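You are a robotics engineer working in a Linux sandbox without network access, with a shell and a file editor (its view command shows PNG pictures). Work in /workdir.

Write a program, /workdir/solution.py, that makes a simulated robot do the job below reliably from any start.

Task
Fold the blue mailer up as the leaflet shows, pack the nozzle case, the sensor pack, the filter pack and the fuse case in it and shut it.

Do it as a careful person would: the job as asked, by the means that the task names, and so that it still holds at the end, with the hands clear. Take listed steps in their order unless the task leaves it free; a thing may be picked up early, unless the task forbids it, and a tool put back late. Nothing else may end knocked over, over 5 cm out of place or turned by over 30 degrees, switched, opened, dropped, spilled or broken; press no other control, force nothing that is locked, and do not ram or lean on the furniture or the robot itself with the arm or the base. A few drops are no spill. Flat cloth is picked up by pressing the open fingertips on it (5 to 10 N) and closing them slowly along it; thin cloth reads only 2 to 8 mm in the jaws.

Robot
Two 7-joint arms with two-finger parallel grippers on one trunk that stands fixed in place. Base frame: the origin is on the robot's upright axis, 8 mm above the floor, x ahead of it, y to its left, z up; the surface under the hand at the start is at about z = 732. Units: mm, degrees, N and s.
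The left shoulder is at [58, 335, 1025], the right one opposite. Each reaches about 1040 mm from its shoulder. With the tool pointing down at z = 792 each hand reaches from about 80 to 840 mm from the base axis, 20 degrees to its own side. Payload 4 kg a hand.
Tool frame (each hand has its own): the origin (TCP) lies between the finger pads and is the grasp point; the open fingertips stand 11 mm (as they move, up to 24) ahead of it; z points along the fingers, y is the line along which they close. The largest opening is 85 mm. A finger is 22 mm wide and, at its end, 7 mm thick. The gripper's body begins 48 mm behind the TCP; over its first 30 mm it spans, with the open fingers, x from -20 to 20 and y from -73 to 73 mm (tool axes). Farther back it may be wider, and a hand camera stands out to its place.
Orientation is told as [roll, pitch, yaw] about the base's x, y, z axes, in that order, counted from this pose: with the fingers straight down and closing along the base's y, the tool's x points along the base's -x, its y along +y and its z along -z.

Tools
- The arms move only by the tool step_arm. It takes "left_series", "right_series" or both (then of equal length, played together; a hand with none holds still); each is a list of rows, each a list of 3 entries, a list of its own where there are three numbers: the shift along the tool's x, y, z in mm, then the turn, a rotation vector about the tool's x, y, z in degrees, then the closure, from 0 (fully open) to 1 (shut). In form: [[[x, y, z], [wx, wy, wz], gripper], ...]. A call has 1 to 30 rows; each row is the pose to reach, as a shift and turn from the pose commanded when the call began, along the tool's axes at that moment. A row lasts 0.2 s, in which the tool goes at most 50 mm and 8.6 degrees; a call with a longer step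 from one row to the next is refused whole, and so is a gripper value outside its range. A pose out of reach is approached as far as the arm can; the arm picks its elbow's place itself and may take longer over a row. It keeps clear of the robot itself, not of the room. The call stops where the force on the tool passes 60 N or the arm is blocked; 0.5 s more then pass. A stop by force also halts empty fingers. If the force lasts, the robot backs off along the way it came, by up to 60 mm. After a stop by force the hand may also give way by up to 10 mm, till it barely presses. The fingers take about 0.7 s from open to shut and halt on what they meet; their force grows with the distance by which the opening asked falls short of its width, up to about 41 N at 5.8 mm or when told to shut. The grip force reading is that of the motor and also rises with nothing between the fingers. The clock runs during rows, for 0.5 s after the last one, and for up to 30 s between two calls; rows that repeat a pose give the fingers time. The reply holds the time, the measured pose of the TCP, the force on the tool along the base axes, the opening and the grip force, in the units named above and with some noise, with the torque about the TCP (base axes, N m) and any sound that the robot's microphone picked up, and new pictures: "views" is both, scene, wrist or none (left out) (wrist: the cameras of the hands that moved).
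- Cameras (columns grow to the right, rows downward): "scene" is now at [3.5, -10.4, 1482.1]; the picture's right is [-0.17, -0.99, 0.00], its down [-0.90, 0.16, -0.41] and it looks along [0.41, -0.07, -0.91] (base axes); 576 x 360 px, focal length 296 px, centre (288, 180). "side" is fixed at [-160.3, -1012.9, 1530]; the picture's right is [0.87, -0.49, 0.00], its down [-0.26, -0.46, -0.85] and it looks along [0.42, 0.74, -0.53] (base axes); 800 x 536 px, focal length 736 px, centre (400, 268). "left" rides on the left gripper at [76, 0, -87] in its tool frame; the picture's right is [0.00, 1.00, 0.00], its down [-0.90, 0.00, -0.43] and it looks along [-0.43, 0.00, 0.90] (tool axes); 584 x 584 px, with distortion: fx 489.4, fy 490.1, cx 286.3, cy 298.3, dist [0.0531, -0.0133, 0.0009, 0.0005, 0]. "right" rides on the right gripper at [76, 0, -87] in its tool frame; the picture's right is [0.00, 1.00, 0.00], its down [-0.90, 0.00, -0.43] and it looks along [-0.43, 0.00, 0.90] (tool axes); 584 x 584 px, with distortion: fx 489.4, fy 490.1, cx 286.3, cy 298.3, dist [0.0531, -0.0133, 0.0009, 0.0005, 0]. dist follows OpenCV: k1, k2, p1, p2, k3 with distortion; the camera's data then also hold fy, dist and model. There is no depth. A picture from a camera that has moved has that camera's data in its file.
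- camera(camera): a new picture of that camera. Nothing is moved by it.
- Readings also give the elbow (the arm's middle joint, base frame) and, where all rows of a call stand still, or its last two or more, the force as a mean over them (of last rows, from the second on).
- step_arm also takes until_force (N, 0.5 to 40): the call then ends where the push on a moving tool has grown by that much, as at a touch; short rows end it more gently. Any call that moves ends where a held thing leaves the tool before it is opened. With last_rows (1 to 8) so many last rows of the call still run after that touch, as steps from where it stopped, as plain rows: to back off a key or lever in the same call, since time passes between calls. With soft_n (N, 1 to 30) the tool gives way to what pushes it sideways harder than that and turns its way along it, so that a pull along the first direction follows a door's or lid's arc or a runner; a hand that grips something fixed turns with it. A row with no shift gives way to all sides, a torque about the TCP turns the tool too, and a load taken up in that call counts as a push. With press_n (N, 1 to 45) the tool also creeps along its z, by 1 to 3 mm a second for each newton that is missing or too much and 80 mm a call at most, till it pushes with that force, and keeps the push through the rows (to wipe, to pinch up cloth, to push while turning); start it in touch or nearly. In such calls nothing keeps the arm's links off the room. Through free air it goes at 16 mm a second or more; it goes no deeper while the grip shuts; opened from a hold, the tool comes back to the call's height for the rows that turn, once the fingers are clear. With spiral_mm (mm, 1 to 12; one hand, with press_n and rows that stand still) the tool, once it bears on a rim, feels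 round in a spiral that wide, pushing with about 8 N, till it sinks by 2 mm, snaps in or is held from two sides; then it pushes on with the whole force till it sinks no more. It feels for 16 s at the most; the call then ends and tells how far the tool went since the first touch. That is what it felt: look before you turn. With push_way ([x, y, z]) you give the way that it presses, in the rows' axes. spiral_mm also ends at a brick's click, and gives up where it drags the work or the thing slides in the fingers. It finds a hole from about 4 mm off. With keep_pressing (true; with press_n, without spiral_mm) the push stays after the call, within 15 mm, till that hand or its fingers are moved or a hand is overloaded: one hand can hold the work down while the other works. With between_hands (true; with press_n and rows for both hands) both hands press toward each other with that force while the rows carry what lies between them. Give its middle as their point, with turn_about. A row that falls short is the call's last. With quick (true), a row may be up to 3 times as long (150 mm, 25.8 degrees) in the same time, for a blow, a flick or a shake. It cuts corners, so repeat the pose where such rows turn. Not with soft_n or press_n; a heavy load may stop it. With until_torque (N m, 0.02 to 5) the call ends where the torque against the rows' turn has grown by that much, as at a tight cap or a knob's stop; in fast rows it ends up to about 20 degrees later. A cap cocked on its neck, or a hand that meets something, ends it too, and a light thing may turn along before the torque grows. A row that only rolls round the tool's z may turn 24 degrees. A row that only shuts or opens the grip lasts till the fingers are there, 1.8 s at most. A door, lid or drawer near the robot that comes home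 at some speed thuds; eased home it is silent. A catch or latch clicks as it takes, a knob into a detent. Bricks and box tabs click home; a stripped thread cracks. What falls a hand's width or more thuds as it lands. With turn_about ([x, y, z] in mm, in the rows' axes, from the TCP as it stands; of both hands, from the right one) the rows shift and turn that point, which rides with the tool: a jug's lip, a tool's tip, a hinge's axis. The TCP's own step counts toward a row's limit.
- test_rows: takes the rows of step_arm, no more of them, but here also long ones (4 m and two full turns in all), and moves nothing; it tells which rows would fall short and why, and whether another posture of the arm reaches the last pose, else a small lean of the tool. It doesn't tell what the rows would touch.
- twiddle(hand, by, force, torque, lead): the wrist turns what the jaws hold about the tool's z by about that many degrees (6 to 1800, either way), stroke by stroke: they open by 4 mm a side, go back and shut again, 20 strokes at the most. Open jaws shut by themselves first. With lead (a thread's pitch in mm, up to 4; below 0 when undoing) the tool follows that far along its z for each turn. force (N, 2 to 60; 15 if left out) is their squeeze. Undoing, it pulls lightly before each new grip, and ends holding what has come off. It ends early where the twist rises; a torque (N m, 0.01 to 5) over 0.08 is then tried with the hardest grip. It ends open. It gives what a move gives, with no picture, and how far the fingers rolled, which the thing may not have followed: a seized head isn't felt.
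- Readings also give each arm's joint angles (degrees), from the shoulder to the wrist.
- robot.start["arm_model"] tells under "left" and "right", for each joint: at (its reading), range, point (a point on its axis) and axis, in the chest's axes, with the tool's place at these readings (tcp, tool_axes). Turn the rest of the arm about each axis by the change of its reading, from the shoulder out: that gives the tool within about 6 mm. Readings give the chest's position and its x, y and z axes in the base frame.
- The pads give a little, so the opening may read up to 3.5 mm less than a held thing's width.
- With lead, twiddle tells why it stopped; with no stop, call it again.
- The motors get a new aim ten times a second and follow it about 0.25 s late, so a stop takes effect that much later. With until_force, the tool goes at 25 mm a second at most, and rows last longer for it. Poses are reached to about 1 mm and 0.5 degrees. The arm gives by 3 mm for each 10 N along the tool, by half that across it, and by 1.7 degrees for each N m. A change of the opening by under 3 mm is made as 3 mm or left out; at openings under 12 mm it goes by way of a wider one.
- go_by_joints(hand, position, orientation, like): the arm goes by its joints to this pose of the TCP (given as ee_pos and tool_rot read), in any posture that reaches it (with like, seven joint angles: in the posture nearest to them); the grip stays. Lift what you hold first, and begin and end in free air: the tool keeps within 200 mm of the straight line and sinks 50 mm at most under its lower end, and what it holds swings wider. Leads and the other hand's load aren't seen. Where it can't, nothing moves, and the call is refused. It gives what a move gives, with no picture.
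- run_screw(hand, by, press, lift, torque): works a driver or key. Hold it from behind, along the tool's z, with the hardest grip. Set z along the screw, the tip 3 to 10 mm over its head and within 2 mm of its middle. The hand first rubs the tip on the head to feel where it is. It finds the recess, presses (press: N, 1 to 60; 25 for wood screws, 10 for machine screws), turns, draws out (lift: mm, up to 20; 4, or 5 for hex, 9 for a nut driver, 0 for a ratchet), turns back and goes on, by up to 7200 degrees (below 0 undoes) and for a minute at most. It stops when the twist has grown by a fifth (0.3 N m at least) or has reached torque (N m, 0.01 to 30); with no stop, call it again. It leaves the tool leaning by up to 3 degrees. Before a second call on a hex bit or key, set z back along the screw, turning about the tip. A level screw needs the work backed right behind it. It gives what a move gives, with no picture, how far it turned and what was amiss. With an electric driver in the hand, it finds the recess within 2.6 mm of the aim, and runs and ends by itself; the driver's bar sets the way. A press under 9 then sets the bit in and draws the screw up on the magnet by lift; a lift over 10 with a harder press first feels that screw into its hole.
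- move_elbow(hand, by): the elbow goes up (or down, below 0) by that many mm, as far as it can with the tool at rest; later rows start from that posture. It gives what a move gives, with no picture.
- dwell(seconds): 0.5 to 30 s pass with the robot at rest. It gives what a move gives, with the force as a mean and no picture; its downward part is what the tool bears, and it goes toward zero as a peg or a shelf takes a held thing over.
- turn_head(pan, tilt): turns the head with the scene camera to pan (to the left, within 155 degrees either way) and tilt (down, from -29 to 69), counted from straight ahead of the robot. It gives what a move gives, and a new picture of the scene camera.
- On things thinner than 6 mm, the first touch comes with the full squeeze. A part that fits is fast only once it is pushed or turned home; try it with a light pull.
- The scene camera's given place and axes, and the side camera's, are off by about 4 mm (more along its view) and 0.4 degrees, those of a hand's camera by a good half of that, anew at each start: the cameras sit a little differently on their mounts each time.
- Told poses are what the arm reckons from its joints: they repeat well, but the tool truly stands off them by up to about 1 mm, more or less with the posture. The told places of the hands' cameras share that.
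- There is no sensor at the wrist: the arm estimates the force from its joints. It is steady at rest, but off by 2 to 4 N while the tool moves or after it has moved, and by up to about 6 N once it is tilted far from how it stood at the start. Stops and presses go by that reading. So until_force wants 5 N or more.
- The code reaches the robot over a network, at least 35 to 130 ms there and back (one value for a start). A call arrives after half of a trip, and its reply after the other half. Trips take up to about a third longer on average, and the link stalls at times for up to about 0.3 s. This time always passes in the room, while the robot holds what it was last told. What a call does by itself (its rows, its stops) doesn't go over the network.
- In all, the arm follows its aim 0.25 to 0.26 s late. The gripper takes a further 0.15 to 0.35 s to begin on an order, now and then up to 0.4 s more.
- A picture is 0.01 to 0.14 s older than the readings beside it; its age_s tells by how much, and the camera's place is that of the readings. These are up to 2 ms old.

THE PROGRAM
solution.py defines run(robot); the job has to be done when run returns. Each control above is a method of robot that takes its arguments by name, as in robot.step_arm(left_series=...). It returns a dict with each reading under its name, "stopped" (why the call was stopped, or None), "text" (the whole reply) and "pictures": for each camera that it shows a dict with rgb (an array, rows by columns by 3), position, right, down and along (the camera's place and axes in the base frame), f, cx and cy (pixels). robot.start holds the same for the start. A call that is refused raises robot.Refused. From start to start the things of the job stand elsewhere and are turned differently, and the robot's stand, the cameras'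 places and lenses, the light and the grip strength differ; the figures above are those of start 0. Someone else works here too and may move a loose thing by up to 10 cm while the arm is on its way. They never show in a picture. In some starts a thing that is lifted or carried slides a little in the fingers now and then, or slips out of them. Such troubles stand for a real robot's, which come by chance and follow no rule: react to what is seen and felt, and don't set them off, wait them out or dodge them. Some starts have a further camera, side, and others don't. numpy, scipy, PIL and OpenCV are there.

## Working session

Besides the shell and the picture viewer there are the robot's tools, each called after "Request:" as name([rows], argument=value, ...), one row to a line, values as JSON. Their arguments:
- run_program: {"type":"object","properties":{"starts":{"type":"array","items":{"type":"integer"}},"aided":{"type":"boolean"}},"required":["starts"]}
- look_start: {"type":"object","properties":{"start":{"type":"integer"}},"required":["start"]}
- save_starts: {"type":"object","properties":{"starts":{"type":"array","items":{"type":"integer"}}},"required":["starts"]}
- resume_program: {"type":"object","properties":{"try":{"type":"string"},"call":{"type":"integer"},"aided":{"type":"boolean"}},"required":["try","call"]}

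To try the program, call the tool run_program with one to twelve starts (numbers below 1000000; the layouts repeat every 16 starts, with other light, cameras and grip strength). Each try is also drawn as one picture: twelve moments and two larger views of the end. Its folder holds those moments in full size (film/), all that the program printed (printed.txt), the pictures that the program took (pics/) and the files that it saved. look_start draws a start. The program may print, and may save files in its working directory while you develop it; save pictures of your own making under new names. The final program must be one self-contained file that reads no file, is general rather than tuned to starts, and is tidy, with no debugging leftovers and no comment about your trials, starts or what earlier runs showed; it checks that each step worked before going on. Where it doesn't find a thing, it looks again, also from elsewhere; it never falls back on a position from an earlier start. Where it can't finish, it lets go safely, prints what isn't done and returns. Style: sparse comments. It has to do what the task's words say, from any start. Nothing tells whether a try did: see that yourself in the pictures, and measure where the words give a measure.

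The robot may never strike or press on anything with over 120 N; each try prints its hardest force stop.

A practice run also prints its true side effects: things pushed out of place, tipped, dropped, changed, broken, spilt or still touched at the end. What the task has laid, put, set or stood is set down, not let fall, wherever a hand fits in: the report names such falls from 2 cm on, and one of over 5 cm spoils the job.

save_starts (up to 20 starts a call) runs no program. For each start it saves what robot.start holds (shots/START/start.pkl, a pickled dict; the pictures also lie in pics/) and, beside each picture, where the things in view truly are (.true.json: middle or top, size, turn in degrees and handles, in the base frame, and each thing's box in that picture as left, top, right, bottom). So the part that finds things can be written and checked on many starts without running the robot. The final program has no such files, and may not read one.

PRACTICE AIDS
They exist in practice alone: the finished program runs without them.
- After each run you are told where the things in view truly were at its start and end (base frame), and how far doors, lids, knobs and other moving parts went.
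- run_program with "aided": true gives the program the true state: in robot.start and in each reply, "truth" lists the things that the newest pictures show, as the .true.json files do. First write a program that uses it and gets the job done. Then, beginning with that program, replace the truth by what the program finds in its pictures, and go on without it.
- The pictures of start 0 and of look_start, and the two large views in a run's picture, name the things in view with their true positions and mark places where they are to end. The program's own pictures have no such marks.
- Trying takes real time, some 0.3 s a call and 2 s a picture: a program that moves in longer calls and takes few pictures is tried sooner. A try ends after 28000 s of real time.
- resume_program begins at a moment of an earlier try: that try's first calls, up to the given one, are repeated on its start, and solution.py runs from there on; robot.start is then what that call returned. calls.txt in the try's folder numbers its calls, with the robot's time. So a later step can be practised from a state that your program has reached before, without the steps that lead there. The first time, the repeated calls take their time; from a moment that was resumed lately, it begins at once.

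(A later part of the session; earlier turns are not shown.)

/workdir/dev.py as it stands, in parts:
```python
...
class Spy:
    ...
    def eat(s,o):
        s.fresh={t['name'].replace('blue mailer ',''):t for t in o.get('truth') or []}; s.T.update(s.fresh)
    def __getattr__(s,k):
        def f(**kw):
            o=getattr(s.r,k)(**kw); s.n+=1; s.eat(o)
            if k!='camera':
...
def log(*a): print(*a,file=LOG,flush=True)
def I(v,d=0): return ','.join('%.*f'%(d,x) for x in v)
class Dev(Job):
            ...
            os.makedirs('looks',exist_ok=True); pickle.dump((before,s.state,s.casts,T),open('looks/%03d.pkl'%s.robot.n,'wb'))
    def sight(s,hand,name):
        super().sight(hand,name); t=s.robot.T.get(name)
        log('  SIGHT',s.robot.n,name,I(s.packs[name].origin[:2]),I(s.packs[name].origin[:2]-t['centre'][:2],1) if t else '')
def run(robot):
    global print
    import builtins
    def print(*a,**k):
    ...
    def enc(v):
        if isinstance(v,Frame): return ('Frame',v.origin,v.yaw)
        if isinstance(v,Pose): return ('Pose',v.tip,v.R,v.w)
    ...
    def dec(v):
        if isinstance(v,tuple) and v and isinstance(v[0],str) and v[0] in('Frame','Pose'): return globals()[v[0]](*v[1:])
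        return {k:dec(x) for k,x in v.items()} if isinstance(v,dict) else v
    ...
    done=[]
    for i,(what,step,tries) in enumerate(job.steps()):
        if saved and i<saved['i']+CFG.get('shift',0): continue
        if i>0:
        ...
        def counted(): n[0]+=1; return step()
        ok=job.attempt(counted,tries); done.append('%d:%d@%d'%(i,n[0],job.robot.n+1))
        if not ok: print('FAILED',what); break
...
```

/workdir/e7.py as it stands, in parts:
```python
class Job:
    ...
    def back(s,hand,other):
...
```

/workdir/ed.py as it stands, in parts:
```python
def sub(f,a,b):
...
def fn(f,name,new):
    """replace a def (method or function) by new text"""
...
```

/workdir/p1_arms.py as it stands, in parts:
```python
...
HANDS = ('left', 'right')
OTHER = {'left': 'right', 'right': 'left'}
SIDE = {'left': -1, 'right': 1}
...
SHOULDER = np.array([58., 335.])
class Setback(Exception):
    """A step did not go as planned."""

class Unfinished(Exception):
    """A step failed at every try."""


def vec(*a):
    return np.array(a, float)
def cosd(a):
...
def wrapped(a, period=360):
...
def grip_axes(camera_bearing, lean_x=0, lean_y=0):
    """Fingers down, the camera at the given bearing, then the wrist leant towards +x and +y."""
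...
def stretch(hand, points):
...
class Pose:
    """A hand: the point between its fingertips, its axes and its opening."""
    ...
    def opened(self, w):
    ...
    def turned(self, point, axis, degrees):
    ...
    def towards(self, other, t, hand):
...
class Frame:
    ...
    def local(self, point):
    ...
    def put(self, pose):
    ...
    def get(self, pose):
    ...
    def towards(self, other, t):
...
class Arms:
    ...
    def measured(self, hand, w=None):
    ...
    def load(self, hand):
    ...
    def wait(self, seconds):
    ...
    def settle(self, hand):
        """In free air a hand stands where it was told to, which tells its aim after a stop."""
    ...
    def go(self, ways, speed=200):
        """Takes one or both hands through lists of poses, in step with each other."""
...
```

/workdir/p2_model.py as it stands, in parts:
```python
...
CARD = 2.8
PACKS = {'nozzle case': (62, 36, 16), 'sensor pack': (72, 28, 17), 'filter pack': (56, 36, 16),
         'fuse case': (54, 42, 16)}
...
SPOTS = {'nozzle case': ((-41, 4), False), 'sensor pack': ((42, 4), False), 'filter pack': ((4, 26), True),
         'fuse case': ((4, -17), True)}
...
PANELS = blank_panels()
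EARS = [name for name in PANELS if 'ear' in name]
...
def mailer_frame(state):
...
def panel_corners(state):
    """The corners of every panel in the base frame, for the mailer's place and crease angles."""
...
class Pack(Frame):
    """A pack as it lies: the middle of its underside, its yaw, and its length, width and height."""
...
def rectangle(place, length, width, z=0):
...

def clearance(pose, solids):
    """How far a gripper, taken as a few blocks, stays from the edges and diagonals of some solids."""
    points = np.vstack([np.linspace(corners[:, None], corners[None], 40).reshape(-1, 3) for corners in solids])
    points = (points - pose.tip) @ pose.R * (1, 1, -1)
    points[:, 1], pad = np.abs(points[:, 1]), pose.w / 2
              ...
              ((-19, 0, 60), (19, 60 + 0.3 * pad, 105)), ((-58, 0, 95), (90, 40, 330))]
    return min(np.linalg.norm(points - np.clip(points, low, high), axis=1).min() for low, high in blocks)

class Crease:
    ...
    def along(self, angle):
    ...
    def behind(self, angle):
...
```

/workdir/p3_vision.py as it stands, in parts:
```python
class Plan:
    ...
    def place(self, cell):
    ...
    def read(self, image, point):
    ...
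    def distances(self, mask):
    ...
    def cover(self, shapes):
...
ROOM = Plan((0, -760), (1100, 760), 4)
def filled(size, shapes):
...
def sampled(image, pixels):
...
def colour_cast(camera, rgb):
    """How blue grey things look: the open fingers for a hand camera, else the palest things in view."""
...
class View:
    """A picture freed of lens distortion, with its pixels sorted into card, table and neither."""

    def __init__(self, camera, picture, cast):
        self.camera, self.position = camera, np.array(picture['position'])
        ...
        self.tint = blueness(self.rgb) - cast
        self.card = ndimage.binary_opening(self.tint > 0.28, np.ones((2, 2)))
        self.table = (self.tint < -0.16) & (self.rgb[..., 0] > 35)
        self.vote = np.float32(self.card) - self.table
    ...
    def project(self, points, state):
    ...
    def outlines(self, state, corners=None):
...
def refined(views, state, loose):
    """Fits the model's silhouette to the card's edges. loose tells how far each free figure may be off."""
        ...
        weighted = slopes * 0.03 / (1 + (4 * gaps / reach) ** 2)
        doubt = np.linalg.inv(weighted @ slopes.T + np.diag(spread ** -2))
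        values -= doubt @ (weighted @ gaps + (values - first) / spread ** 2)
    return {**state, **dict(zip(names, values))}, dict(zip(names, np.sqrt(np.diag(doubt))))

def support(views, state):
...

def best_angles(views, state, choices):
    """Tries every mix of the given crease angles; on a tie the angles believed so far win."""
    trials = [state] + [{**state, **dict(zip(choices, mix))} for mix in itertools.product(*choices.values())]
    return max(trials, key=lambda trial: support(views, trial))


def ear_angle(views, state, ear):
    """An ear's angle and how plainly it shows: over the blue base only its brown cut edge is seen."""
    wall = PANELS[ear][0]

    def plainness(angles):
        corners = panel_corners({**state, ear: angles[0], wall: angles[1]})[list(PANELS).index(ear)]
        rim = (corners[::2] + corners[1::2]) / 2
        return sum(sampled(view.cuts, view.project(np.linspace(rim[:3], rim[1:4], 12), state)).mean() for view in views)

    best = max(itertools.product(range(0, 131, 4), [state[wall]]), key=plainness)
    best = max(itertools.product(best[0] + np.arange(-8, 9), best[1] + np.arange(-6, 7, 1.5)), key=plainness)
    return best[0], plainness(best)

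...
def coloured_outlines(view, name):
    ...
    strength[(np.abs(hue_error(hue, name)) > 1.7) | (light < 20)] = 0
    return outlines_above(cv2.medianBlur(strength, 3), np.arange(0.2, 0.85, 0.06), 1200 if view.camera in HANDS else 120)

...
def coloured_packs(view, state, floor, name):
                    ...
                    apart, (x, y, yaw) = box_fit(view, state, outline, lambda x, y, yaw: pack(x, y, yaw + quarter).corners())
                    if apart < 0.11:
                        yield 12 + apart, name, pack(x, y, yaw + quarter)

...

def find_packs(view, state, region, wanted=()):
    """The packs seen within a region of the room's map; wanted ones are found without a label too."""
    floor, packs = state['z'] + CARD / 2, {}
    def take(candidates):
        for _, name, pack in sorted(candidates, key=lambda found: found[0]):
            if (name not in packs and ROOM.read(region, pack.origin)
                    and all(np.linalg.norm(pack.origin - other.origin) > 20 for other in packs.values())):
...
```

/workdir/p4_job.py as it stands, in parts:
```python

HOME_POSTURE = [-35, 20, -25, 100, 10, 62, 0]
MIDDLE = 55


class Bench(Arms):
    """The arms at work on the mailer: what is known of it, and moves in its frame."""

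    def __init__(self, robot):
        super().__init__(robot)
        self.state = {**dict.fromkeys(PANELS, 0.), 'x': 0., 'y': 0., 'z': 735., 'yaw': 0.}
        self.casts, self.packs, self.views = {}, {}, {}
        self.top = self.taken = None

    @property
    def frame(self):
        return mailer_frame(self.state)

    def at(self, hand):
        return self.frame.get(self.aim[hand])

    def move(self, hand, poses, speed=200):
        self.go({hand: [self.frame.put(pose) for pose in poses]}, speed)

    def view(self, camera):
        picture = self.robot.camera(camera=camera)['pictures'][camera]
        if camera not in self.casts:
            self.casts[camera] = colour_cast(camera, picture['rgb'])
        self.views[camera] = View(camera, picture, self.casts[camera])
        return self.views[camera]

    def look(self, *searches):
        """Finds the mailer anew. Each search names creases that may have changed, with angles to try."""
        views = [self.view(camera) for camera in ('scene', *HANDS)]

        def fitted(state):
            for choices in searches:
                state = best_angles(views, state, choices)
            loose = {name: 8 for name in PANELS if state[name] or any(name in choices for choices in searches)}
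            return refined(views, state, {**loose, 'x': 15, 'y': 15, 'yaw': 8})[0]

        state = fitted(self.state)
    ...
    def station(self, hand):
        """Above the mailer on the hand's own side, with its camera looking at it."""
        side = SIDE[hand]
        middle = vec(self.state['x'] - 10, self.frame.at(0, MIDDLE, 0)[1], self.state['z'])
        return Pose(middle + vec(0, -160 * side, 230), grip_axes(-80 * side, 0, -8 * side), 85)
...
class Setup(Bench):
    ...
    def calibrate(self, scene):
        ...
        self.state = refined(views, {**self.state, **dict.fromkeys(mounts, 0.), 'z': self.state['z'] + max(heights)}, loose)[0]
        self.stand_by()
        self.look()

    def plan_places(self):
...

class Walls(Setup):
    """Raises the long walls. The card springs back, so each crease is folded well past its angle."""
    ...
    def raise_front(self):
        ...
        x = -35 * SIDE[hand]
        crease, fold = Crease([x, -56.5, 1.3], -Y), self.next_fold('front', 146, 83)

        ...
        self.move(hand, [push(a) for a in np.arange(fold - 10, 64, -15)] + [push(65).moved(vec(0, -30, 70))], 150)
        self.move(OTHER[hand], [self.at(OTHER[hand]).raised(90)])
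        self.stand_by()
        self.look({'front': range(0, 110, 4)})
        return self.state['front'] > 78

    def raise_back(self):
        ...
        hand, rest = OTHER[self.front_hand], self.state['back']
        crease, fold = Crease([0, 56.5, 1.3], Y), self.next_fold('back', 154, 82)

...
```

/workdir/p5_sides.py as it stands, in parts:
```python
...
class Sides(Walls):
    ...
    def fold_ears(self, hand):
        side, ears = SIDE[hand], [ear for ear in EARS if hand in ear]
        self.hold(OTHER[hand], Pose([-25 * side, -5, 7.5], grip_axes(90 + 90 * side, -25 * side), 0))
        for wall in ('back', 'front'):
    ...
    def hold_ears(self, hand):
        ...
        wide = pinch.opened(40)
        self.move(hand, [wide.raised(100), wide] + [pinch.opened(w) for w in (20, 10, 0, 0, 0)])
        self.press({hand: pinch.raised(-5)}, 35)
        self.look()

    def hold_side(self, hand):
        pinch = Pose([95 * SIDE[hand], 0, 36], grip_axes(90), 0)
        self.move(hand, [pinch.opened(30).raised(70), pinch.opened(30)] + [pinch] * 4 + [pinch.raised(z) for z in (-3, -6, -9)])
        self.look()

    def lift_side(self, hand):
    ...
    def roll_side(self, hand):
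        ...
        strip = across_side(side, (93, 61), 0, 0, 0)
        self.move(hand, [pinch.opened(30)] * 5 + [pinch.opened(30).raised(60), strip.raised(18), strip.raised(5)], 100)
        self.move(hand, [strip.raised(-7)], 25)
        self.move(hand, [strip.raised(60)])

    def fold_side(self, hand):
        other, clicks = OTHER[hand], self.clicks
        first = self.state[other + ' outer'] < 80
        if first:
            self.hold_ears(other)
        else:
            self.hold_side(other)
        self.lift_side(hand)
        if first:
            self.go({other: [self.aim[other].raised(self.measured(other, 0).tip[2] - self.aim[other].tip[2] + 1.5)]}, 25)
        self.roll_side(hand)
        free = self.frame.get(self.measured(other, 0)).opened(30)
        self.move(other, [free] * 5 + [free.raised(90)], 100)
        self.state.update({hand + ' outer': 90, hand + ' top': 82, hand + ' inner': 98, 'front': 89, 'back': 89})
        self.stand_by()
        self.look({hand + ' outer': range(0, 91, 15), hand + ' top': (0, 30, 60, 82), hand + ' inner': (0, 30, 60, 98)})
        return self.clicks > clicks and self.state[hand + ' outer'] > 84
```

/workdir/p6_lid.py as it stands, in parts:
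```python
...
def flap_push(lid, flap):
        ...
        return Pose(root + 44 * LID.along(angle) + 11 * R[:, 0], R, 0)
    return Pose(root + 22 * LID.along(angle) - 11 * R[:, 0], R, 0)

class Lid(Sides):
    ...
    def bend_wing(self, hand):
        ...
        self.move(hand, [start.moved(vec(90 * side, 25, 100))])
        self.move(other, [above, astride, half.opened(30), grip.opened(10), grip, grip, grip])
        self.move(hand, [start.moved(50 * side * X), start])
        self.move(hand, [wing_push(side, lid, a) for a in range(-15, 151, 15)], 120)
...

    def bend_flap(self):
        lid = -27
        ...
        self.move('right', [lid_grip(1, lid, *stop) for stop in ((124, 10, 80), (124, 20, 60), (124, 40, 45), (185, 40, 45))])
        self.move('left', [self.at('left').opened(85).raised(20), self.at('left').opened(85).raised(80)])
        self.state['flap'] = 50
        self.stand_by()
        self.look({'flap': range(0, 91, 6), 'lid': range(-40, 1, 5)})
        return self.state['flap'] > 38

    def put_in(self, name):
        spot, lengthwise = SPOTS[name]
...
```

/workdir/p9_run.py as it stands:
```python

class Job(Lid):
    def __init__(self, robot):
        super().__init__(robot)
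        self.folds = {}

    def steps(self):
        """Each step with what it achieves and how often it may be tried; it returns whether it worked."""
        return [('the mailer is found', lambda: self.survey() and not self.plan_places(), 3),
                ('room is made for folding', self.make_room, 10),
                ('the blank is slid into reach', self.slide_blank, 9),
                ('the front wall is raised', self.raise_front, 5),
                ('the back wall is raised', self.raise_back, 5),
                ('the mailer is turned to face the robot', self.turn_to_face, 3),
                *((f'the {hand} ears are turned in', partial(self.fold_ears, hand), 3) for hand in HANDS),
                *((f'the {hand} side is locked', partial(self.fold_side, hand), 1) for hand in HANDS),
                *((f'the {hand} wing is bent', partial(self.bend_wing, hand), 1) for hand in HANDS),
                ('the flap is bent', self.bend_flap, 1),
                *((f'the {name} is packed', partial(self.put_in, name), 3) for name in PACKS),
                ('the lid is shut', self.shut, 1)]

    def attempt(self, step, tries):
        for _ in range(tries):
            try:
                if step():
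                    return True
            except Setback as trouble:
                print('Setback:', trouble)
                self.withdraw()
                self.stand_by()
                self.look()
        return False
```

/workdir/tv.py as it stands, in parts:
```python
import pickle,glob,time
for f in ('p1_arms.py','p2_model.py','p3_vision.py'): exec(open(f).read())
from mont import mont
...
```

View /workdir/v/a.png

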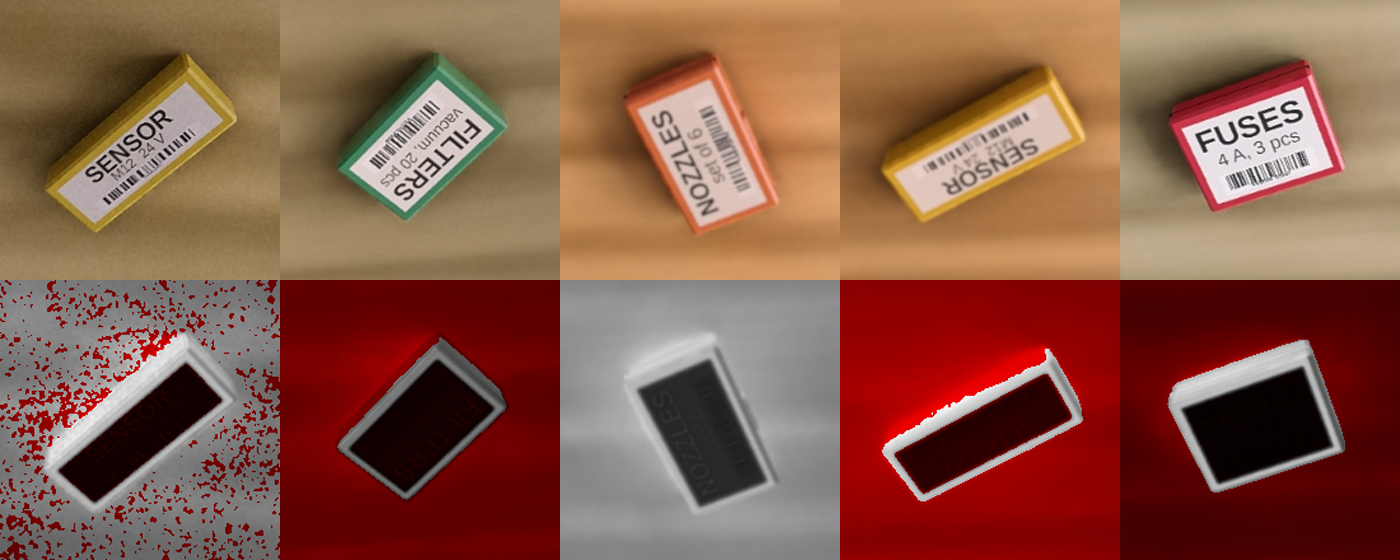

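```bash
cd /workdir && python3 - <<'E'
from ed import *
# vision
sub('p3_vision.py',"np.arange(0.2, 0.85, 0.06)","np.arange(0.08, 0.85, 0.06)")
sub('p3_vision.py',"                    if apart < 0.11:\n","                    if apart < (0.11 if size[2] == height else 0.07):\n")
sub('p3_vision.py','''def find_packs(view, state, region, wanted=()):
    """The packs seen within a region of the room's map; wanted ones are found without a label too."""''','''def find_packs(view, state, possible, wanted):
    """The packs seen at places that are possible; wanted ones are found without a label too."""''')
sub('p3_vision.py',"ROOM.read(region, pack.origin)","possible(pack.origin)")
sub('p3_vision.py',"def __init__(self, camera, picture, cast):","def __init__(self, camera, picture, cast, backdrop=np.False_):")
sub('p3_vision.py',"np.ones((2, 2)))\n","np.ones((2, 2))) & ~backdrop\n")
fn('p3_vision.py','best_angles','''
def best_angles(views, state, choices):
    """Tries every mix of the given crease angles; those believed so far stay unless others fit plainly better."""
    trials = [{**state, **dict(zip(choices, mix))} for mix in itertools.product(*choices.values())]
    return max(state, *trials, key=lambda trial: support(views, trial) + 40 * (trial is state))


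def fitted(views, state, searches):
    creases = [name for name in ('front', 'back', 'lid', 'flap') if state[name]] + list(itertools.chain(*searches))
    for _ in range(3):
        before = state
        for choices in searches:
            state = best_angles(views, state, choices)
        state = refined(views, state, {**dict.fromkeys(creases, 8), 'x': 15, 'y': 15, 'yaw': 8})
        if max(abs(state[name] - before[name]) for name in ('x', 'y', 'yaw')) < 3:
            break
    return state
''')
sub('p3_vision.py',"""        doubt = np.linalg.inv(weighted @ slopes.T + np.diag(spread ** -2))
        values -= doubt @ (weighted @ gaps + (values - first) / spread ** 2)
    return {**state, **dict(zip(names, values))}, dict(zip(names, np.sqrt(np.diag(doubt))))""","""        values -= np.linalg.solve(weighted @ slopes.T + np.diag(spread ** -2),
                                  weighted @ gaps + (values - first) / spread ** 2)
    return {**state, **dict(zip(names, values))}""")
sub('p1_arms.py','''class Unfinished(Exception):
    """A step failed at every try."""


''','')
s=open('p4_job.py').read()
walls=s[s.index('class Walls'):]
open('p4_job.py','w').write('''

HOME_POSTURE = [-35, 20, -25, 100, 10, 62, 0]
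CRUISE = 230
BLANK_MIDDLE = 55


class Bench(Arms):
    """The arms at work on the mailer: what is known of it, and moves in its frame."""

    def __init__(self, robot):
        super().__init__(robot)
        self.state = {**dict.fromkeys(PANELS, 0.), 'x': 0., 'y': 0., 'z': 735., 'yaw': 0.}
        self.casts, self.views, self.packs, self.folds = {}, {}, {}, {}
        self.locked, self.packed = set(), set()
        self.backdrop = np.False_
        self.top = self.taken = self.goal = self.facing = self.front_hand = None

    @property
    def frame(self):
        return mailer_frame(self.state)

    def believe(self, place):
        self.state.update(x=place.origin[0], y=place.origin[1], yaw=place.yaw)

    def at(self, hand):
        return self.frame.get(self.aim[hand])

    def move(self, hand, poses, speed=200):
        self.go({hand: [self.frame.put(pose) for pose in poses]}, speed)

    def obstacles(self, but=None):
        raised = [corners for corners in panel_corners(self.state) if corners[:, 2].max() > self.state['z'] + 8]
        return raised + [pack.corners() for name, pack in self.packs.items() if name != but]

    def travel(self, hand, pose):
        """Goes straight to a pose, or over the top of the mailer where that is in the way."""
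        now, obstacles = self.aim[hand], self.obstacles()
        if all(clearance(now.towards(pose, t, hand), obstacles) > 2 for t in np.linspace(0.05, 1, 20)):
            self.go({hand: [pose]})
        else:
            self.go({hand: [end.raised(self.state['z'] + CRUISE - end.tip[2]) for end in (now, pose)] + [pose]})

    def view(self, camera):
        picture = self.robot.camera(camera=camera)['pictures'][camera]
        cast = self.casts.setdefault(camera, colour_cast(camera, picture['rgb']))
        self.views[camera] = View(camera, picture, cast, np.False_ if camera in HANDS else self.backdrop)
        return self.views[camera]

    def look(self, *searches):
        """Finds the mailer anew. Each search names creases that may have changed, with angles to try."""
        views = [self.view(camera) for camera in ('scene', *HANDS)]
        found = [fitted(views, self.state, searches)]
        if misfit(views[0], found[0]) > 0.02:
            yaws = self.state['yaw'] + np.arange(-180, 180, 5)
            found.append(fitted(views, best_place(views[0], self.state, yaws), searches))
        self.state = max(found, key=lambda state: support(views, state) + 200 * (state is found[0]))

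    def look_again(self):
        before = self.frame
        self.look()
        if np.abs(rectangle(self.frame, 200, 110) - rectangle(before, 200, 110)).max() > 8:
            raise Setback('the mailer has moved')

    def approach(self, hand, pose):
        """Comes to a pose above the work and makes sure that the mailer still lies there."""
        self.move(hand, [pose])
        if misfit(self.view('scene'), self.state) > 0.04:
            self.look_again()

    def packs_in(self, view, wanted=()):
        pads = np.array([aim.tip + aim.R @ (0, sign * (aim.w / 2 + 3), -behind) - view.position
                         for aim in self.aim.values() for sign in (1, -1) for behind in (10, 30)])

        def possible(point):
            ray = point + 16 * Z - view.position
            on_finger = np.linalg.norm(np.cross(pads, ray), axis=1).min() < 13 * np.linalg.norm(ray)
            return ROOM.read(self.top & ~self.taken, point) and not on_finger

        return find_packs(view, self.state, possible, wanted)

    def inspect(self, *searches):
        """Looks the mailer and the table over with both hands out of the way."""
        self.stand_by()
        self.look(*searches)
        scene = self.views['scene']
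        if misfit(scene, self.state) > 0.15:
            raise Setback('the mailer does not look as expected')
        for name, pack in self.packs_in(scene).items():
            label = self.packs.get(name, pack).at(0, 0, 16)
            if name not in self.packs or sampled(scene.table, scene.project(label, self.state)[None, None])[0, 0]:
                self.packs[name] = pack

    def go_home(self):
        for hand in HANDS:
            self.last = self.robot.go_by_joints(hand=hand, position=[400, -470 * SIDE[hand], 990],
                                                orientation=[0, 0, 180], like=HOME_POSTURE)
            self.aim[hand] = self.measured(hand, self.aim[hand].w)

    def station(self, hand):
        """Above the mailer on the hand's own side, with its camera looking at it."""
        side = SIDE[hand]
        middle = vec(np.clip(self.state['x'] - 10, 370, 560), np.clip(self.frame.at(0, BLANK_MIDDLE, 0)[1], -130, 130),
                     self.state['z'])
        return Pose(middle + vec(0, -160 * side, CRUISE), grip_axes(-80 * side, 0, -8 * side), 85)

    def stand_by(self):
        self.go({hand: [self.station(hand)] for hand in HANDS})
        for hand in HANDS:
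            self.settle(hand)

    def holds(self, hand):
        return self.last[hand + '_grip_width'] > self.aim[hand].w + 1.4

    def withdraw(self):
        """Lets go of whatever the hands hold or press, and draws them up."""
        for hand in sorted(HANDS, key=lambda hand: -self.aim[hand].tip[2]):
            width = min(self.measured(hand).w + 16, 85) if self.holds(hand) else self.aim[hand].w
            for _ in range(3):
                free = self.measured(hand).opened(width)
                rise = np.clip(self.state['z'] + CRUISE - free.tip[2], 0, 110)
                with suppress(Setback, self.robot.Refused):
                    self.go({hand: [free] * 4 + [free.moved((Z - free.R[:, 2]) * rise / 2)]}, 80)
                    break

    def feel(self, hand, pose):
        """Lets the fingertips down on the surface at pose, and tells how high they then stand."""
        self.move(hand, [pose.raised(6)])
        for depth in (4, 7, 10):
            self.move(hand, [pose.raised(-depth)], 25)
            height = self.frame.local(self.measured(hand, pose.w).tip)[2]
            if height > pose.tip[2] - depth + 1.8:
                return height
        raise Setback('the fingers feel no surface')

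    def press(self, poses, force):
        """Presses the fingertips of one or both hands down; the poses are those of the first touch."""
        self.go({hand: [self.frame.put(pose.raised(5))] for hand, pose in poses.items()})
        free = {hand: self.load(hand) for hand in poses}
        depth = dict.fromkeys(poses, 0.4 * force)
        for _ in range(4):
            self.go({hand: [self.frame.put(pose.raised(-depth[hand]))] for hand, pose in poses.items()}, 30)
            missing = {hand: force + free[hand] - self.load(hand) for hand in poses}
            if max(missing.values()) < 4:
                return
            depth = {hand: depth[hand] + min(6, 0.4 * missing[hand]) for hand in poses}
        raise Setback('the fingers find nothing to press on')

    def hold(self, hand, pose, force=38):
        self.approach(hand, pose.raised(80))
        self.press({hand: pose}, force)
        self.look_again()


class Handling(Bench):
    """Finds, grips and carries the packs."""

    def sight(self, camera, name):
        seen = self.packs_in(self.view(camera), [name])
        self.packs.update(seen)
        return name in seen

    def hand_for(self, name):
        return 'left' if self.packs[name].origin[1] > 0 else 'right'

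    def search(self, name, first='left'):
        """Looks for a pack round the mailer, in it and over both ends of the table."""
        self.stand_by()
        self.look()
        for hand in (first, OTHER[first]):
            side, station = SIDE[hand], self.station(hand)
            outward = [Pose([x, -y * side, self.state['z'] + 270], grip_axes(90 * side), 85)
                       for x, y in ((400, 250), (560, 280), (460, 460))]
            inside = [self.frame.put(OVERLOOK)] if len(self.locked) == 2 else []
            for pose in [station] + inside + outward:
                self.travel(hand, pose)
                if self.sight(hand, name):
                    return self.travel(hand, station)
            self.travel(hand, station)
        if not self.sight('scene', name):
            raise Setback(f'the {name} is nowhere to be seen')

    def grasp(self, name, ways):
        """Open jaws round a pack's sides or ends, as ways allows; None where there is no room for them."""
        pack, hand, obstacles = self.packs[name], self.hand_for(name), self.obstacles(but=name)
        side, leaflet = SIDE[hand], np.minimum(ROOM.distances(self.taken), 50)
        away = pack.origin[:2] - SHOULDER * (1, -side)
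        lean = np.clip((np.linalg.norm(away) - EASY_REACH) / 4.5, 0, 30)
        # The wrist cannot turn its camera through the bearing of its own shoulder.
        shoulder = np.degrees(np.arctan2(away[1] * side, -away[0])) % 360
        for gap, lengthwise in itertools.product((16, 7), ways):
            turns = wrapped(-side * pack.yaw + 90 * lengthwise + 45, 180) - 45 + vec(0, -180, 180)
            poses = [Pose(pack.at(0, 0, GRIP_HEIGHT - CARD / 2), grip_axes(-side * b), min(pack.size[1 - lengthwise] + gap, 85))
                     for b in turns if max(shoulder - 340, -205) < b < min(shoulder - 25, 140)]
            for pose in sorted(poses, key=lambda pose: -ROOM.read(leaflet, pose.tip + 80 * pose.R[:, 0])):
                pose = pose.turned(pose.tip, vec(away[1], -away[0], 0) / np.linalg.norm(away), lean)
                if min(clearance(pose.raised(z), obstacles) for z in (0, 50, 100)) > 2.5:
                    return pose, pack.size[1 - lengthwise]
        return None

    def pull_clear(self, name):
        """Draws a hemmed-in pack away from its neighbours with a fingertip."""
        pack, hand = self.packs[name], self.hand_for(name)
        away = (pack.origin - edge_points(self.obstacles(but=name))) * (1, 1, 0)
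        away = (away / (np.linalg.norm(away, axis=1, keepdims=True) + 5) ** 5).sum(0)
        away *= 40 / np.linalg.norm(away)
        touches = [Pose(pack.at(0, 0, pack.size[2]) + away / 8, grip_axes(b * SIDE[hand]), 0) for b in (180, 90, 0, -90)]
        touch = max(touches[abs(pack.origin[1]) > 200:], key=lambda pose: clearance(pose, self.obstacles(but=name)))
        self.travel(hand, touch.raised(80))
        self.press({hand: self.frame.get(touch)}, 10)
        self.go({hand: [self.aim[hand].moved(away)]}, 30)
        self.go({hand: [self.aim[hand].raised(90)]})
        self.packs[name] = Pack(pack.origin + 0.8 * away, pack.yaw, pack.size)
        self.go({hand: [self.aim[hand].opened(85)] * 4})
        self.sight(hand, name)

    def pick(self, name, ways):
        """Comes down on a pack in stages, looking again at each, and grips it."""
        height, hand = 100, self.hand_for(name)
        for _ in range(10):
            if hand != self.hand_for(name):
                self.travel(hand, self.station(hand))
            before, hand, grasp = self.packs[name], self.hand_for(name), self.grasp(name, ways)
            if grasp is None:
                self.pull_clear(name)
                height = 100
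                continue
            wide, width = grasp
            if not height:
                break
            self.travel(hand, wide.raised(height).opened(85) if height == 100 else wide.raised(height))
            if not self.sight(hand, name):
                self.travel(hand, wide.raised(CRUISE).opened(85))
                if not self.sight(hand, name):
                    self.search(name, hand)
            moved = np.linalg.norm(self.packs[name].origin - before.origin)
            height = 100 if moved > 25 else 0 if height < 100 and moved < 6 else 35
        else:
            raise Setback(f'the fingers cannot get at the {name}')
        self.travel(hand, wide.raised(25))
        self.go({hand: [wide.raised(25)] * 2 + [wide]}, 80)
        self.go({hand: [wide.opened(width - 3)] * 4})
        if not self.holds(hand) or abs(self.measured(hand).w - width) > 3:
            raise Setback(f'the fingers have missed the {name}')
        self.packed.discard(name)
        return hand, self.aim[hand]

    def carry(self, hand, name, poses, speed=150):
        self.carrying = True
        try:
            self.go({hand: poses}, speed)
        finally:
            self.carrying = False
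            self.packs[name].origin[:2] = self.aim[hand].tip[:2]
        if not self.holds(hand):
            raise Setback(f'the {name} has slipped out of the fingers')

    def way_out(self, hand):
        """Leads a held pack to just above the open table, over the mailer's walls if need be."""
        now = self.aim[hand]
        low = now.raised(self.state['z'] + LOW_LANE - now.tip[2])
        if not self.state['front'] or abs(now.tip[1] - self.state['y']) > BESIDE - 5:
            return [low]
        beside = low.moved(Y * (self.state['y'] - BESIDE * SIDE[hand] - now.tip[1]))
        return [low.raised(HIGH_LANE - LOW_LANE), beside.raised(HIGH_LANE - LOW_LANE), beside]

    def set_down(self, hand, name, down):
        self.carry(hand, name, self.way_out(hand) + [down.raised(LOW_LANE - GRIP_HEIGHT), down.raised(0.5)], 100)
        free = down.raised(0.5).opened(min(down.w + 18, 85))
        self.go({hand: [free] * 4 + [free.raised(25), down.raised(110).opened(85)]})
        self.sight(hand, name)


class Setup(Handling):
    """Finds everything, makes room and brings the mailer to where both hands can fold it."""

    def survey(self):
        self.backdrop = np.False_
        self.go_home()
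        for pan, tilt in ((0, 58), (25, 58), (-25, 58), (0, 45)):
            self.robot.turn_head(pan=pan, tilt=tilt)
            view = self.view('scene')
            self.state = refined([view], best_place(view, self.state, range(0, 360, 6)), {'x': 20, 'y': 20, 'z': 12, 'yaw': 6})
            if misfit(view, self.state) < 0.06:
                break
        else:
            raise Setback('the flat mailer is not in sight')
        mailer = ndimage.binary_dilation(filled(view.card.shape, view.outlines(self.state)), iterations=5)
        self.backdrop = ndimage.binary_dilation(view.card & ~mailer, iterations=3)
        self.calibrate(view)
        self.top, self.taken = table_map(view, self.state)
        self.packs = self.packs_in(view)
        self.inspect()
        for name in PACKS:
            if name not in self.packs:
                self.search(name)
        self.plan_places()

    def calibrate(self, scene):
        """Learns how the cameras sit from views of the blank, and the table's height by touch."""
        views, middle = [scene], np.clip(self.frame.at(0, BLANK_MIDDLE, 0), (400, -110, 0), (530, 110, 2000))
        for bearing, offset in ((-170, (-110, 120, 230)), (0, (60, 120, 230)), (90, (0, 140, 270))):
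            self.go({hand: [Pose(middle + offset * vec(1, -side, 1), grip_axes(-bearing * side), 85)]
                     for hand, side in SIDE.items()})
            self.wait(0.5)
            views += [self.view(hand) for hand in HANDS]
        mounts = {(view.camera, i): (4 if i < 3 else 0.4) * (0.55 if view.camera in HANDS else 1)
                  for view in views for i in range(6)}
        loose, unfixed = {**mounts, 'x': 20, 'y': 20, 'yaw': 5}, dict.fromkeys(mounts, 0.)
        state = refined(views, {**self.state, **unfixed}, {**loose, 'z': 12})
        if max(misfit(view, state) for view in views) > 0.04:
            raise Setback('the views of the blank disagree')
        self.state, heights = state, []
        for hand, pose in self.drag_poses(0).items():
            self.approach(hand, pose.raised(40))
            heights.append(self.feel(hand, pose) - CARD)
            self.approach(hand, pose.raised(40))
        self.state = refined(views, {**state, **unfixed, 'z': state['z'] + max(heights)}, loose)

    def plan_places(self):
        """Where the mailer is to lie: sideways on for its long walls, then with its lid to the back."""
        x, y = ROOM.grid[..., 0], ROOM.grid[..., 1]
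        edge = x[self.top & (np.abs(y) < 10)].min()
        leaflet = x[self.taken & (np.abs(y) < 330) & (x > edge + 250)].min(initial=2000)
        yaw = 0 if abs(wrapped(self.state['yaw'])) < 90 else 180
        self.goal = Frame([max(min(460, leaflet - 255), edge + 125), -BLANK_MIDDLE * cosd(yaw), self.state['z']], yaw)
        self.facing = Frame([max(min(445, leaflet - 240), edge + 100), 0, self.state['z']], -90)
        self.front_hand = 'left' if yaw else 'right'

    def at_goal(self, place):
        shift = self.goal.origin - place.origin
        return -14 < shift[0] < 32 and abs(shift[1]) < 35 and abs(wrapped(self.goal.yaw - place.yaw)) < 8

    def stroke(self, place, lost=0):
        """The blank's places along the next drag, away from the leaflet first; lost is the fingers' slip."""
        now, goal = (Frame(frame.at(0, BLANK_MIDDLE, 0), frame.yaw) for frame in (place, self.goal))
        if goal.origin[0] < now.origin[0] - 20:
            goal = Frame([goal.origin[0], *now.origin[1:]], now.yaw)
        elif abs(wrapped(goal.yaw - now.yaw)) > 50:
            goal = now.towards(goal, 0.5)
        length = np.linalg.norm(rectangle(goal, 130, 130) - rectangle(now, 130, 130), axis=1).mean()
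        middles = [now.towards(goal, t) for t in np.linspace(0, 1 + lost / length + lost / 100, 9)]
        return [Frame(middle.at(0, -BLANK_MIDDLE, 0), middle.yaw) for middle in middles]

    def drag_poses(self, angle):
        middle = Frame(self.frame.at(0, BLANK_MIDDLE, 0), angle)
        return {hand: self.frame.get(middle.put(Pose([0, -92 * side, CARD], grip_axes(-70 * side), 85)))
                for hand, side in SIDE.items()}

    def drag_blank(self):
        places = self.stroke(self.frame, 10)
        poses = self.drag_poses((places[0].yaw - places[-1].yaw) / 2)
        self.go({hand: [self.frame.put(pose.raised(40))] for hand, pose in poses.items()})
        self.approach('left', poses['left'].raised(40))
        self.press(poses, 15)
        self.go({hand: [place.put(self.at(hand)) for place in places[1:]] for hand in HANDS}, 30)
        self.go({hand: [self.aim[hand].raised(40)] for hand in HANDS}, 100)
        self.believe(self.stroke(self.frame)[-1])

    def lead_mailer(self):
        """Takes the mailer by its front wall and slides it to its place."""
        hand, start = self.front_hand, self.frame
        grip = Pose([0, -56.5, 28], grip_axes(90 - 90 * SIDE[hand]), 0)
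        self.approach(hand, grip.opened(34).raised(70))
        self.move(hand, [grip.opened(w) for w in (34, 24, 18, 14, 10, 6, 0, 0, 0)], 100)
        if not self.holds(hand):
            raise Setback('the fingers have missed the front wall')
        self.go({hand: [start.towards(self.goal, t).put(grip.raised(0.5)) for t in np.linspace(0.1, 1, 10)]}, 80)
        self.believe(self.goal)
        self.move(hand, [grip.opened(34)] * 4 + [grip.opened(34).raised(80)], 100)

    def work_area(self):
        """The part of the table that the mailer and the hands folding it have yet to sweep over."""
        places = [self.frame]
        while not self.at_goal(places[-1]):
            places += self.stroke(places[-1])
        places += [places[-1].towards(self.facing, t) for t in np.linspace(0, 1, 9)]
        flat = {**dict.fromkeys(PANELS, 0.), 'z': 0}
        return ROOM.cover([corners for place in places for corners in panel_corners(
            {**flat, 'x': place.origin[0], 'y': place.origin[1], 'yaw': place.yaw})])

    def make_room(self):
        """Sets aside one pack that is in the way, hemmed in or far off; false if there is none."""
        room = ROOM.distances(self.work_area())
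        for name in sorted(self.packs.keys() - self.packed, key=lambda name: -abs(self.packs[name].origin[1])):
            pack, hand, lengthwise = self.packs[name], self.hand_for(name), SPOTS[name][1]
            if (min(ROOM.read(room, corner) for corner in pack.corners()) > (0 if len(self.locked) == 2 else 32)
                    and self.grasp(name, [lengthwise]) and stretch(hand, pack.origin) < EASY_REACH):
                continue
            others = ROOM.cover([self.packs[other].corners() for other in self.packs.keys() - {name}])
            free = ((room > 85) & (ROOM.distances(others) > 70) & (ROOM.distances(~self.top) > 60)
                    & (ROOM.distances(self.taken) > 130) & (np.abs(stretch(hand, ROOM.grid) - 440) < 200)
                    & (np.abs(ROOM.grid[..., 1] + 300 * SIDE[hand]) < 230))
            if free.any():
                spot = min(ROOM.grid[free], key=lambda spot: np.linalg.norm(spot - pack.origin[:2]))
                holder, grip = self.pick(name, [lengthwise, not lengthwise])
                unmoved = holder == hand and np.linalg.norm((grip.tip - pack.origin)[:2]) < 150
                self.set_down(holder, name, grip.moved(vec(*spot - grip.tip[:2], 0)) if unmoved else grip)
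                self.travel(holder, self.station(holder))
                return True
        return False

    def arrange(self):
        for _ in range(15):
            if not self.make_room():
                if self.at_goal(self.frame):
                    return
                if self.state['front'] > 62:
                    self.lead_mailer()
                else:
                    self.drag_blank()
            self.inspect()
        raise Setback('the mailer does not come to its place')


'''+walls)
sub('p2_model.py',"""def clearance(pose, solids):
    \"\"\"How far a gripper, taken as a few blocks, stays from the edges and diagonals of some solids.\"\"\"
    points = np.vstack([np.linspace(corners[:, None], corners[None], 40).reshape(-1, 3) for corners in solids])
    points = (points - pose.tip) @ pose.R * (1, 1, -1)""","""def edge_points(solids):
    \"\"\"Points along the edges and diagonals of solids that are given by their corners.\"\"\"
    ends = np.array([pair for corners in solids for pair in itertools.combinations(corners, 2)]).reshape(-1, 2, 3)
    return np.linspace(ends[:, 0], ends[:, 1], 30).reshape(-1, 3)


def clearance(pose, solids):
    \"\"\"How far a gripper, taken as a few blocks, stays from some solids.\"\"\"
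    points = (edge_points(solids) - pose.tip) @ pose.R * (1, 1, -1)""")
sub('p2_model.py',"axis=1).min() for low, high in blocks)","axis=1).min(initial=99) for low, high in blocks)")
sub('p4_job.py',"CRUISE = 230\n","""EASY_REACH = 700
# Heights of the fingertips: on a pack, carrying it over other packs, over the walls, and clear of the lid.
GRIP_HEIGHT, LOW_LANE, HIGH_LANE, CRUISE = 6, 30, 78, 230
BESIDE = 200
OVERLOOK = Pose([0, -20, 110], grip_axes(-90), 85)
""")
# walls
sub('p4_job.py',"""        self.move(OTHER[hand], [self.at(OTHER[hand]).raised(90)])
        self.stand_by()
        self.look({'front': range(0, 110, 4)})
        return self.state['front'] > 78""","""        self.move(OTHER[hand], [self.at(OTHER[hand]).raised(90)])

    def front_is_up(self):
        self.inspect({'front': range(0, 110, 4)})
        return self.state['front'] > 78""")
s=open('p4_job.py').read()
s=s[:s.index("        self.stand_by()\n        self.look({'back'")]+'''
    def back_is_up(self):
        self.inspect({'back': range(0, 100, 6), 'lid': range(-42, 13, 6)}, *({ear: range(-54, 1, 6)} for ear in EARS))
        if self.state['back'] > 75:
            self.goal = self.facing
        return self.goal is self.facing
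'''
s=s.replace("self.next_fold('front', 146, 83)","self.next_fold('front', 149, 85)").replace("self.next_fold('back', 154, 82)","self.next_fold('back', 158, 83)")
open('p4_job.py','w').write(s)
# sides
sub('p5_sides.py',"""        side, ears = SIDE[hand], [ear for ear in EARS if hand in ear]
""","""        side = SIDE[hand]
""")
sub('p5_sides.py',"""        self.stand_by()
        self.look(*({ear: range(-54, 61, 6)} for ear in ears))
""","""
    def ears_are_in(self, hand):
        ears = [ear for ear in EARS if hand in ear]
        self.inspect(*({ear: range(-54, 61, 6)} for ear in ears))
""")
sub('p5_sides.py',"""        self.move(hand, [wide.raised(100), wide] + [pinch.opened(w) for w in (20, 10, 0, 0, 0)])
        self.press({hand: pinch.raised(-5)}, 35)
        self.look()
""","""        self.approach(hand, wide.raised(100))
        self.move(hand, [wide] + [pinch.opened(w) for w in (20, 10, 0, 0, 0)])
        self.press({hand: pinch.raised(-5)}, 35)
        self.state.update(front=90, back=90)
        self.look_again()
        if not self.holds(hand):
            raise Setback('the fingers have missed the ears')
""")
sub('p5_sides.py',"""        self.move(hand, [pinch.opened(30).raised(70), pinch.opened(30)] + [pinch] * 4 + [pinch.raised(z) for z in (-3, -6, -9)])
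        self.look()
""","""        self.approach(hand, pinch.opened(30).raised(70))
        self.move(hand, [pinch.opened(30)] + [pinch] * 4 + [pinch.raised(z) for z in (-3, -6, -9)])
        self.look_again()
""")
sub('p5_sides.py',"""strip.raised(18), strip.raised(5)], 100)
        self.move(hand, [strip.raised(-7)], 25)
""","""strip.raised(18)], 100)
        self.press({hand: strip}, 28)
""")
fn('p5_sides.py','fold_side','''
    def fold_side(self, hand):
        other = OTHER[hand]
        if other in self.locked:
            self.hold_side(other)
        else:
            self.hold_ears(other)
        self.lift_side(hand)
        if other not in self.locked:
            self.go({other: [self.aim[other].raised(self.measured(other, 0).tip[2] - self.aim[other].tip[2] + 1.5)]}, 25)
        self.clicks = 0
        self.roll_side(hand)
        self.state.update({hand + ' outer': 90, hand + ' top': 90, hand + ' inner': 90, 'front': 90, 'back': 89})
        free = self.frame.get(self.measured(other, 0)).opened(30)
        self.move(other, [free] * 5 + [free.raised(90)], 100)

    def side_is_locked(self, hand):
        outer, top, inner = (f'{hand} {part}' for part in ('outer', 'top', 'inner'))
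        self.inspect({outer: range(0, 91, 15), top: range(0, 91, 30), inner: range(0, 91, 30)})
        if self.clicks and self.state[outer] > 84:
            self.state.update(dict.fromkeys((outer, top, inner, hand + ' front ear', hand + ' back ear'), 90))
            self.locked.add(hand)
            self.clicks = 0
        return hand in self.locked
''')
# lid
sub('p6_lid.py',"""        self.move(other, [above, astride, half.opened(30), grip.opened(10), grip, grip, grip])
""","""        self.approach(other, above)
        self.move(other, [astride, half.opened(30), grip.opened(10), grip, grip, grip])
        if not self.holds(other):
            raise Setback('the fingers have missed the lid')
""")
sub('p6_lid.py',"""        self.stand_by()
        self.look({hand + ' wing': range(0, 111, 5)})
""","""
    def wing_is_bent(self, hand):
        self.inspect({hand + ' wing': range(0, 111, 5)})
""")
sub('p6_lid.py',"""        self.move('left', [self.at('left').opened(85).raised(20), self.at('left').opened(85).raised(80)])
        self.state['flap'] = 50
        self.stand_by()
        self.look({'flap'""","""        self.state['flap'] = 50
        self.release_box()

    def flap_is_bent(self):
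        self.inspect({'flap'""")
sub('p6_lid.py',"    def bend_flap(self):","""    def release_box(self):
        free = self.frame.get(self.measured('left'))
        self.move('left', [free.raised(3), free.raised(70)], 100)

    def bend_flap(self):""")
s=open('p6_lid.py').read()
s=s[:s.index("    def put_in")]+'''    def spread_packs(self, hand):
        """Parts the two end packs with the backs of the fingers, to leave room for those in the middle."""
        middle = Pose([4, 4, 9], OVERLOOK.R, 0)
        self.travel(hand, self.frame.put(OVERLOOK))
        self.approach(hand, middle.raised(70))
        self.move(hand, [middle.raised(70)] * 3 + [middle])
        self.move(hand, [middle.opened(w) for w in (20, 30, 38, 46, 52, 58, 58, 58, 58, 45, 45)] + [middle.opened(45).raised(70)])

    def put_in(self, name):
        (x, y), lengthwise = SPOTS[name]
        hand, grip = self.pick(name, [lengthwise])
        held = (self.packs[name].corners() - grip.tip) @ grip.R
        lane = [Pose(point, OVERLOOK.R, grip.w) for point in (
            (BESIDE * SIDE[hand], -20, LOW_LANE), (BESIDE * SIDE[hand], -20, HIGH_LANE), (x, -20, HIGH_LANE),
            (x, min(y, 4), HIGH_LANE))]
        try:
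            self.look_again()
            self.carry(hand, name, self.way_out(hand) + [self.frame.put(pose) for pose in lane], 200)
            self.look_again()
            slide, _, tilt = slide_in_fingers(self.views[hand], self.state, name, self.measured(hand), held)
            if abs(slide) > 10 or abs(tilt) > 20:
                raise Setback(f'the {name} has shifted in the fingers')
            down = Pose([x, y + slide, CARD + GRIP_HEIGHT + 0.3], OVERLOOK.R, grip.w)
            over = lane[-1].moved(Y * slide)
            self.carry(hand, name, [self.frame.put(pose) for pose in (over, over.raised(-40), down.raised(22), down.raised(8))], 100)
            self.carry(hand, name, [self.frame.put(down)], 25)
            if self.frame.get(self.measured(hand)).tip[2] > down.tip[2] + 5:
                raise Setback(f'something lies under the {name}')
        except Setback:
            if self.holds(hand):
                self.set_down(hand, name, grip)
            raise
        free = grip.w + 8
        self.move(hand, [down.opened(free)] * 4 + [down.opened(free).raised(22), over.opened(free)], 100)
        self.packs[name] = Pack(self.frame.at(x, y, CARD / 2), self.state['yaw'] + 90 * (not lengthwise), self.packs[name].size)
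        self.packed.add(name)
        if self.packed == {name for name, (_, lengthwise) in SPOTS.items() if not lengthwise}:
            self.spread_packs(hand)
        self.move(hand, [OVERLOOK] * 2)
        self.look()
        self.packs.update(self.packs_in(self.views[hand], self.packed))
        self.move(hand, [Pose([160 * SIDE[hand], -40, 200], OVERLOOK.R, 85)])

    def lies_inside(self, name):
        """Whether a pack is in the box and leaves room for the wings and the flap."""
        corners = np.array([self.frame.local(corner) for corner in self.packs[name].corners()])
        return np.abs(corners[:, 0]).max() < 85 and corners[:, 1].min() > -48 and corners[:, 1].max() < 58

    def is_packed(self, name):
        self.inspect()
        self.packed = set(filter(self.lies_inside, self.packed))
        return name in self.packed

    def tuck_flap(self):
        """Pushes the lid over by its flap, which is kept bent so that it passes inside the front wall."""
        lid, flap = self.state['lid'] + self.state['back'] - 93, self.state['flap'] - 8
        start = flap_push(lid, flap).moved(25 * LID.behind(lid + flap))
        self.move('right', [start.raised(40), start])
        way = [(-20, 55), (-10, 65), (0, 75), (10, 81), (20, 88), (30, 97), (40, 105), (50, 112), (58, 117), (64, 117),
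               (70, 113), (75, 105)]
        self.move('right', [flap_push(lid, flap)] + [flap_push(*stop) for stop in way if stop[0] > lid + 3], 50)
        self.wait(2)
        clear = self.at('right').moved(-22 * Y)
        self.move('right', [clear, clear.raised(50)])
        self.state.update(lid=72, flap=101)
        self.look({'lid': range(-30, 91, 6), 'flap': (60, 100)})

    def shut(self):
        self.hold_box()
        if self.state['lid'] < 64:
            self.tuck_flap()
        if self.state['lid'] < 64:
            raise Setback('the flap has missed the inside of the front wall')
        top = Pose([0, -35, 58], grip_axes(90), 0)
        self.move('right', [top.raised(50)])
        self.move('right', [top.raised(5)], 40)
        self.press({'right': top}, 12)
        self.wait(4)
        self.move('right', [top.raised(100)])
        self.state.update(lid=90, flap=90)
        self.release_box()

    def is_shut(self):
        self.inspect({'lid': range(-30, 91, 4), 'flap': (60, 90)})
        return self.state['lid'] + self.state['back'] > 176
'''
s=s.replace("    return Pose(root + 22 * LID.along(angle) - 11 * R[:, 0], R, 0)","""    give = np.interp(lid, [20, 50, 66, 75], [0, 3, 3, 0])
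    return Pose(root + 22 * LID.along(angle) - give * LID.along(lid) - 11 * R[:, 0], R, 0)""")
open('p6_lid.py','w').write(s)
open('p9_run.py','w').write('''

class Job(Lid):
    def steps(self):
        """Each step: what it is for, its moves, and the check that tells whether they worked."""
        def each(text, act, check, things):
            return [(text.format(thing), partial(act, thing), partial(check, thing)) for thing in things]

        return [('find the mailer and the packs', self.survey, lambda: self.goal is not None),
                ('raise the front wall', self.raise_front, self.front_is_up),
                ('raise the back wall', self.raise_back, self.back_is_up),
                *each('turn the {} ears in', self.fold_ears, self.ears_are_in, HANDS),
                *each('lock the {} side', self.fold_side, self.side_is_locked, HANDS),
                *each('bend the {} wing', self.bend_wing, self.wing_is_bent, HANDS),
                ('bend the flap', self.bend_flap, self.flap_is_bent),
                *each('pack the {}', self.put_in, self.is_packed, PACKS),
                ('shut the lid', self.shut, self.is_shut)]

    def guarded(self, action):
        try:
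            return action()
        except (Setback, self.robot.Refused) as trouble:
            print('Setback:', trouble)
            self.withdraw()
            return False

    def attempt(self, act, check):
        def arranged_act():
            if self.goal:
                self.arrange()
            act()

        for _ in range(6):
            self.guarded(arranged_act)
            if self.guarded(check):
                return True
        return False


def run(robot):
    job = Job(robot)
    steps = job.steps()
    for i, (_, act, check) in enumerate(steps):
        if not job.attempt(act, check):
            job.withdraw()
            print('Not done:', ', '.join(what for what, _, _ in steps[i:]))
            return
    print('The mailer is folded, packed and shut.')
''')
# dev
sub('dev.py',"""    def sight(s,hand,name):
        super().sight(hand,name); t=s.robot.T.get(name)
        log('  SIGHT',s.robot.n,name,I(s.packs[name].origin[:2]),I(s.packs[name].origin[:2]-t['centre'][:2],1) if t else '')""","""    def packs_in(s,view,wanted=()):
        r=super().packs_in(view,wanted); T=s.robot.T
        if wanted or len(r)<4-len(s.packed): log('  SEE',s.robot.n,view.camera[0],*['%s %s e%s'%(n[:3],I(p.origin[:2]),I(p.origin[:2]-T[n]['centre'][:2]) if n in T else '') for n,p in r.items()],*['MISSED '+n for n in wanted if n not in r])
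        return r""")
sub('dev.py',"        if isinstance(v,Frame): return","        if isinstance(v,Pack): return ('Pack',v.origin,v.yaw,v.size)\n        if isinstance(v,Frame): return")
sub('dev.py',"in('Frame','Pose')","in('Frame','Pose','Pack')")
sub('dev.py',"for i,(what,step,tries) in","for i,(what,step,check) in")
sub('dev.py',"job.attempt(counted,tries)","job.attempt(counted,check)")
sub('dev.py',"def run(robot):\n","""_slide=slide_in_fingers
def slide_in_fingers(*a): r=_slide(*a); log('  SLIDE',I(r,1)); return r
def run(robot):
""")
sub('dev.py',"""        s.fresh={t['name'].replace('blue mailer ',''):t for t in o.get('truth') or []}; s.T.update(s.fresh)""","""        s.fresh={t['name'].replace('blue mailer ',''):t for t in o.get('truth') or []}
        for n in ('blue mailer',*PACKS):
            if n in s.fresh and n in s.T and np.linalg.norm(vec(*s.fresh[n]['centre'])-s.T[n]['centre'])>12: log('    ~~',s.n,n,I(s.T[n]['centre']),'->',I(s.fresh[n]['centre']),'tilt',s.fresh[n]['tilt'])
        s.T.update(s.fresh)""")
E
./b.sh; python3 -m pyflakes solution.py 2>/dev/null | head; wc solution.py
```

```text
 1552  8758 77692 solution.py
```

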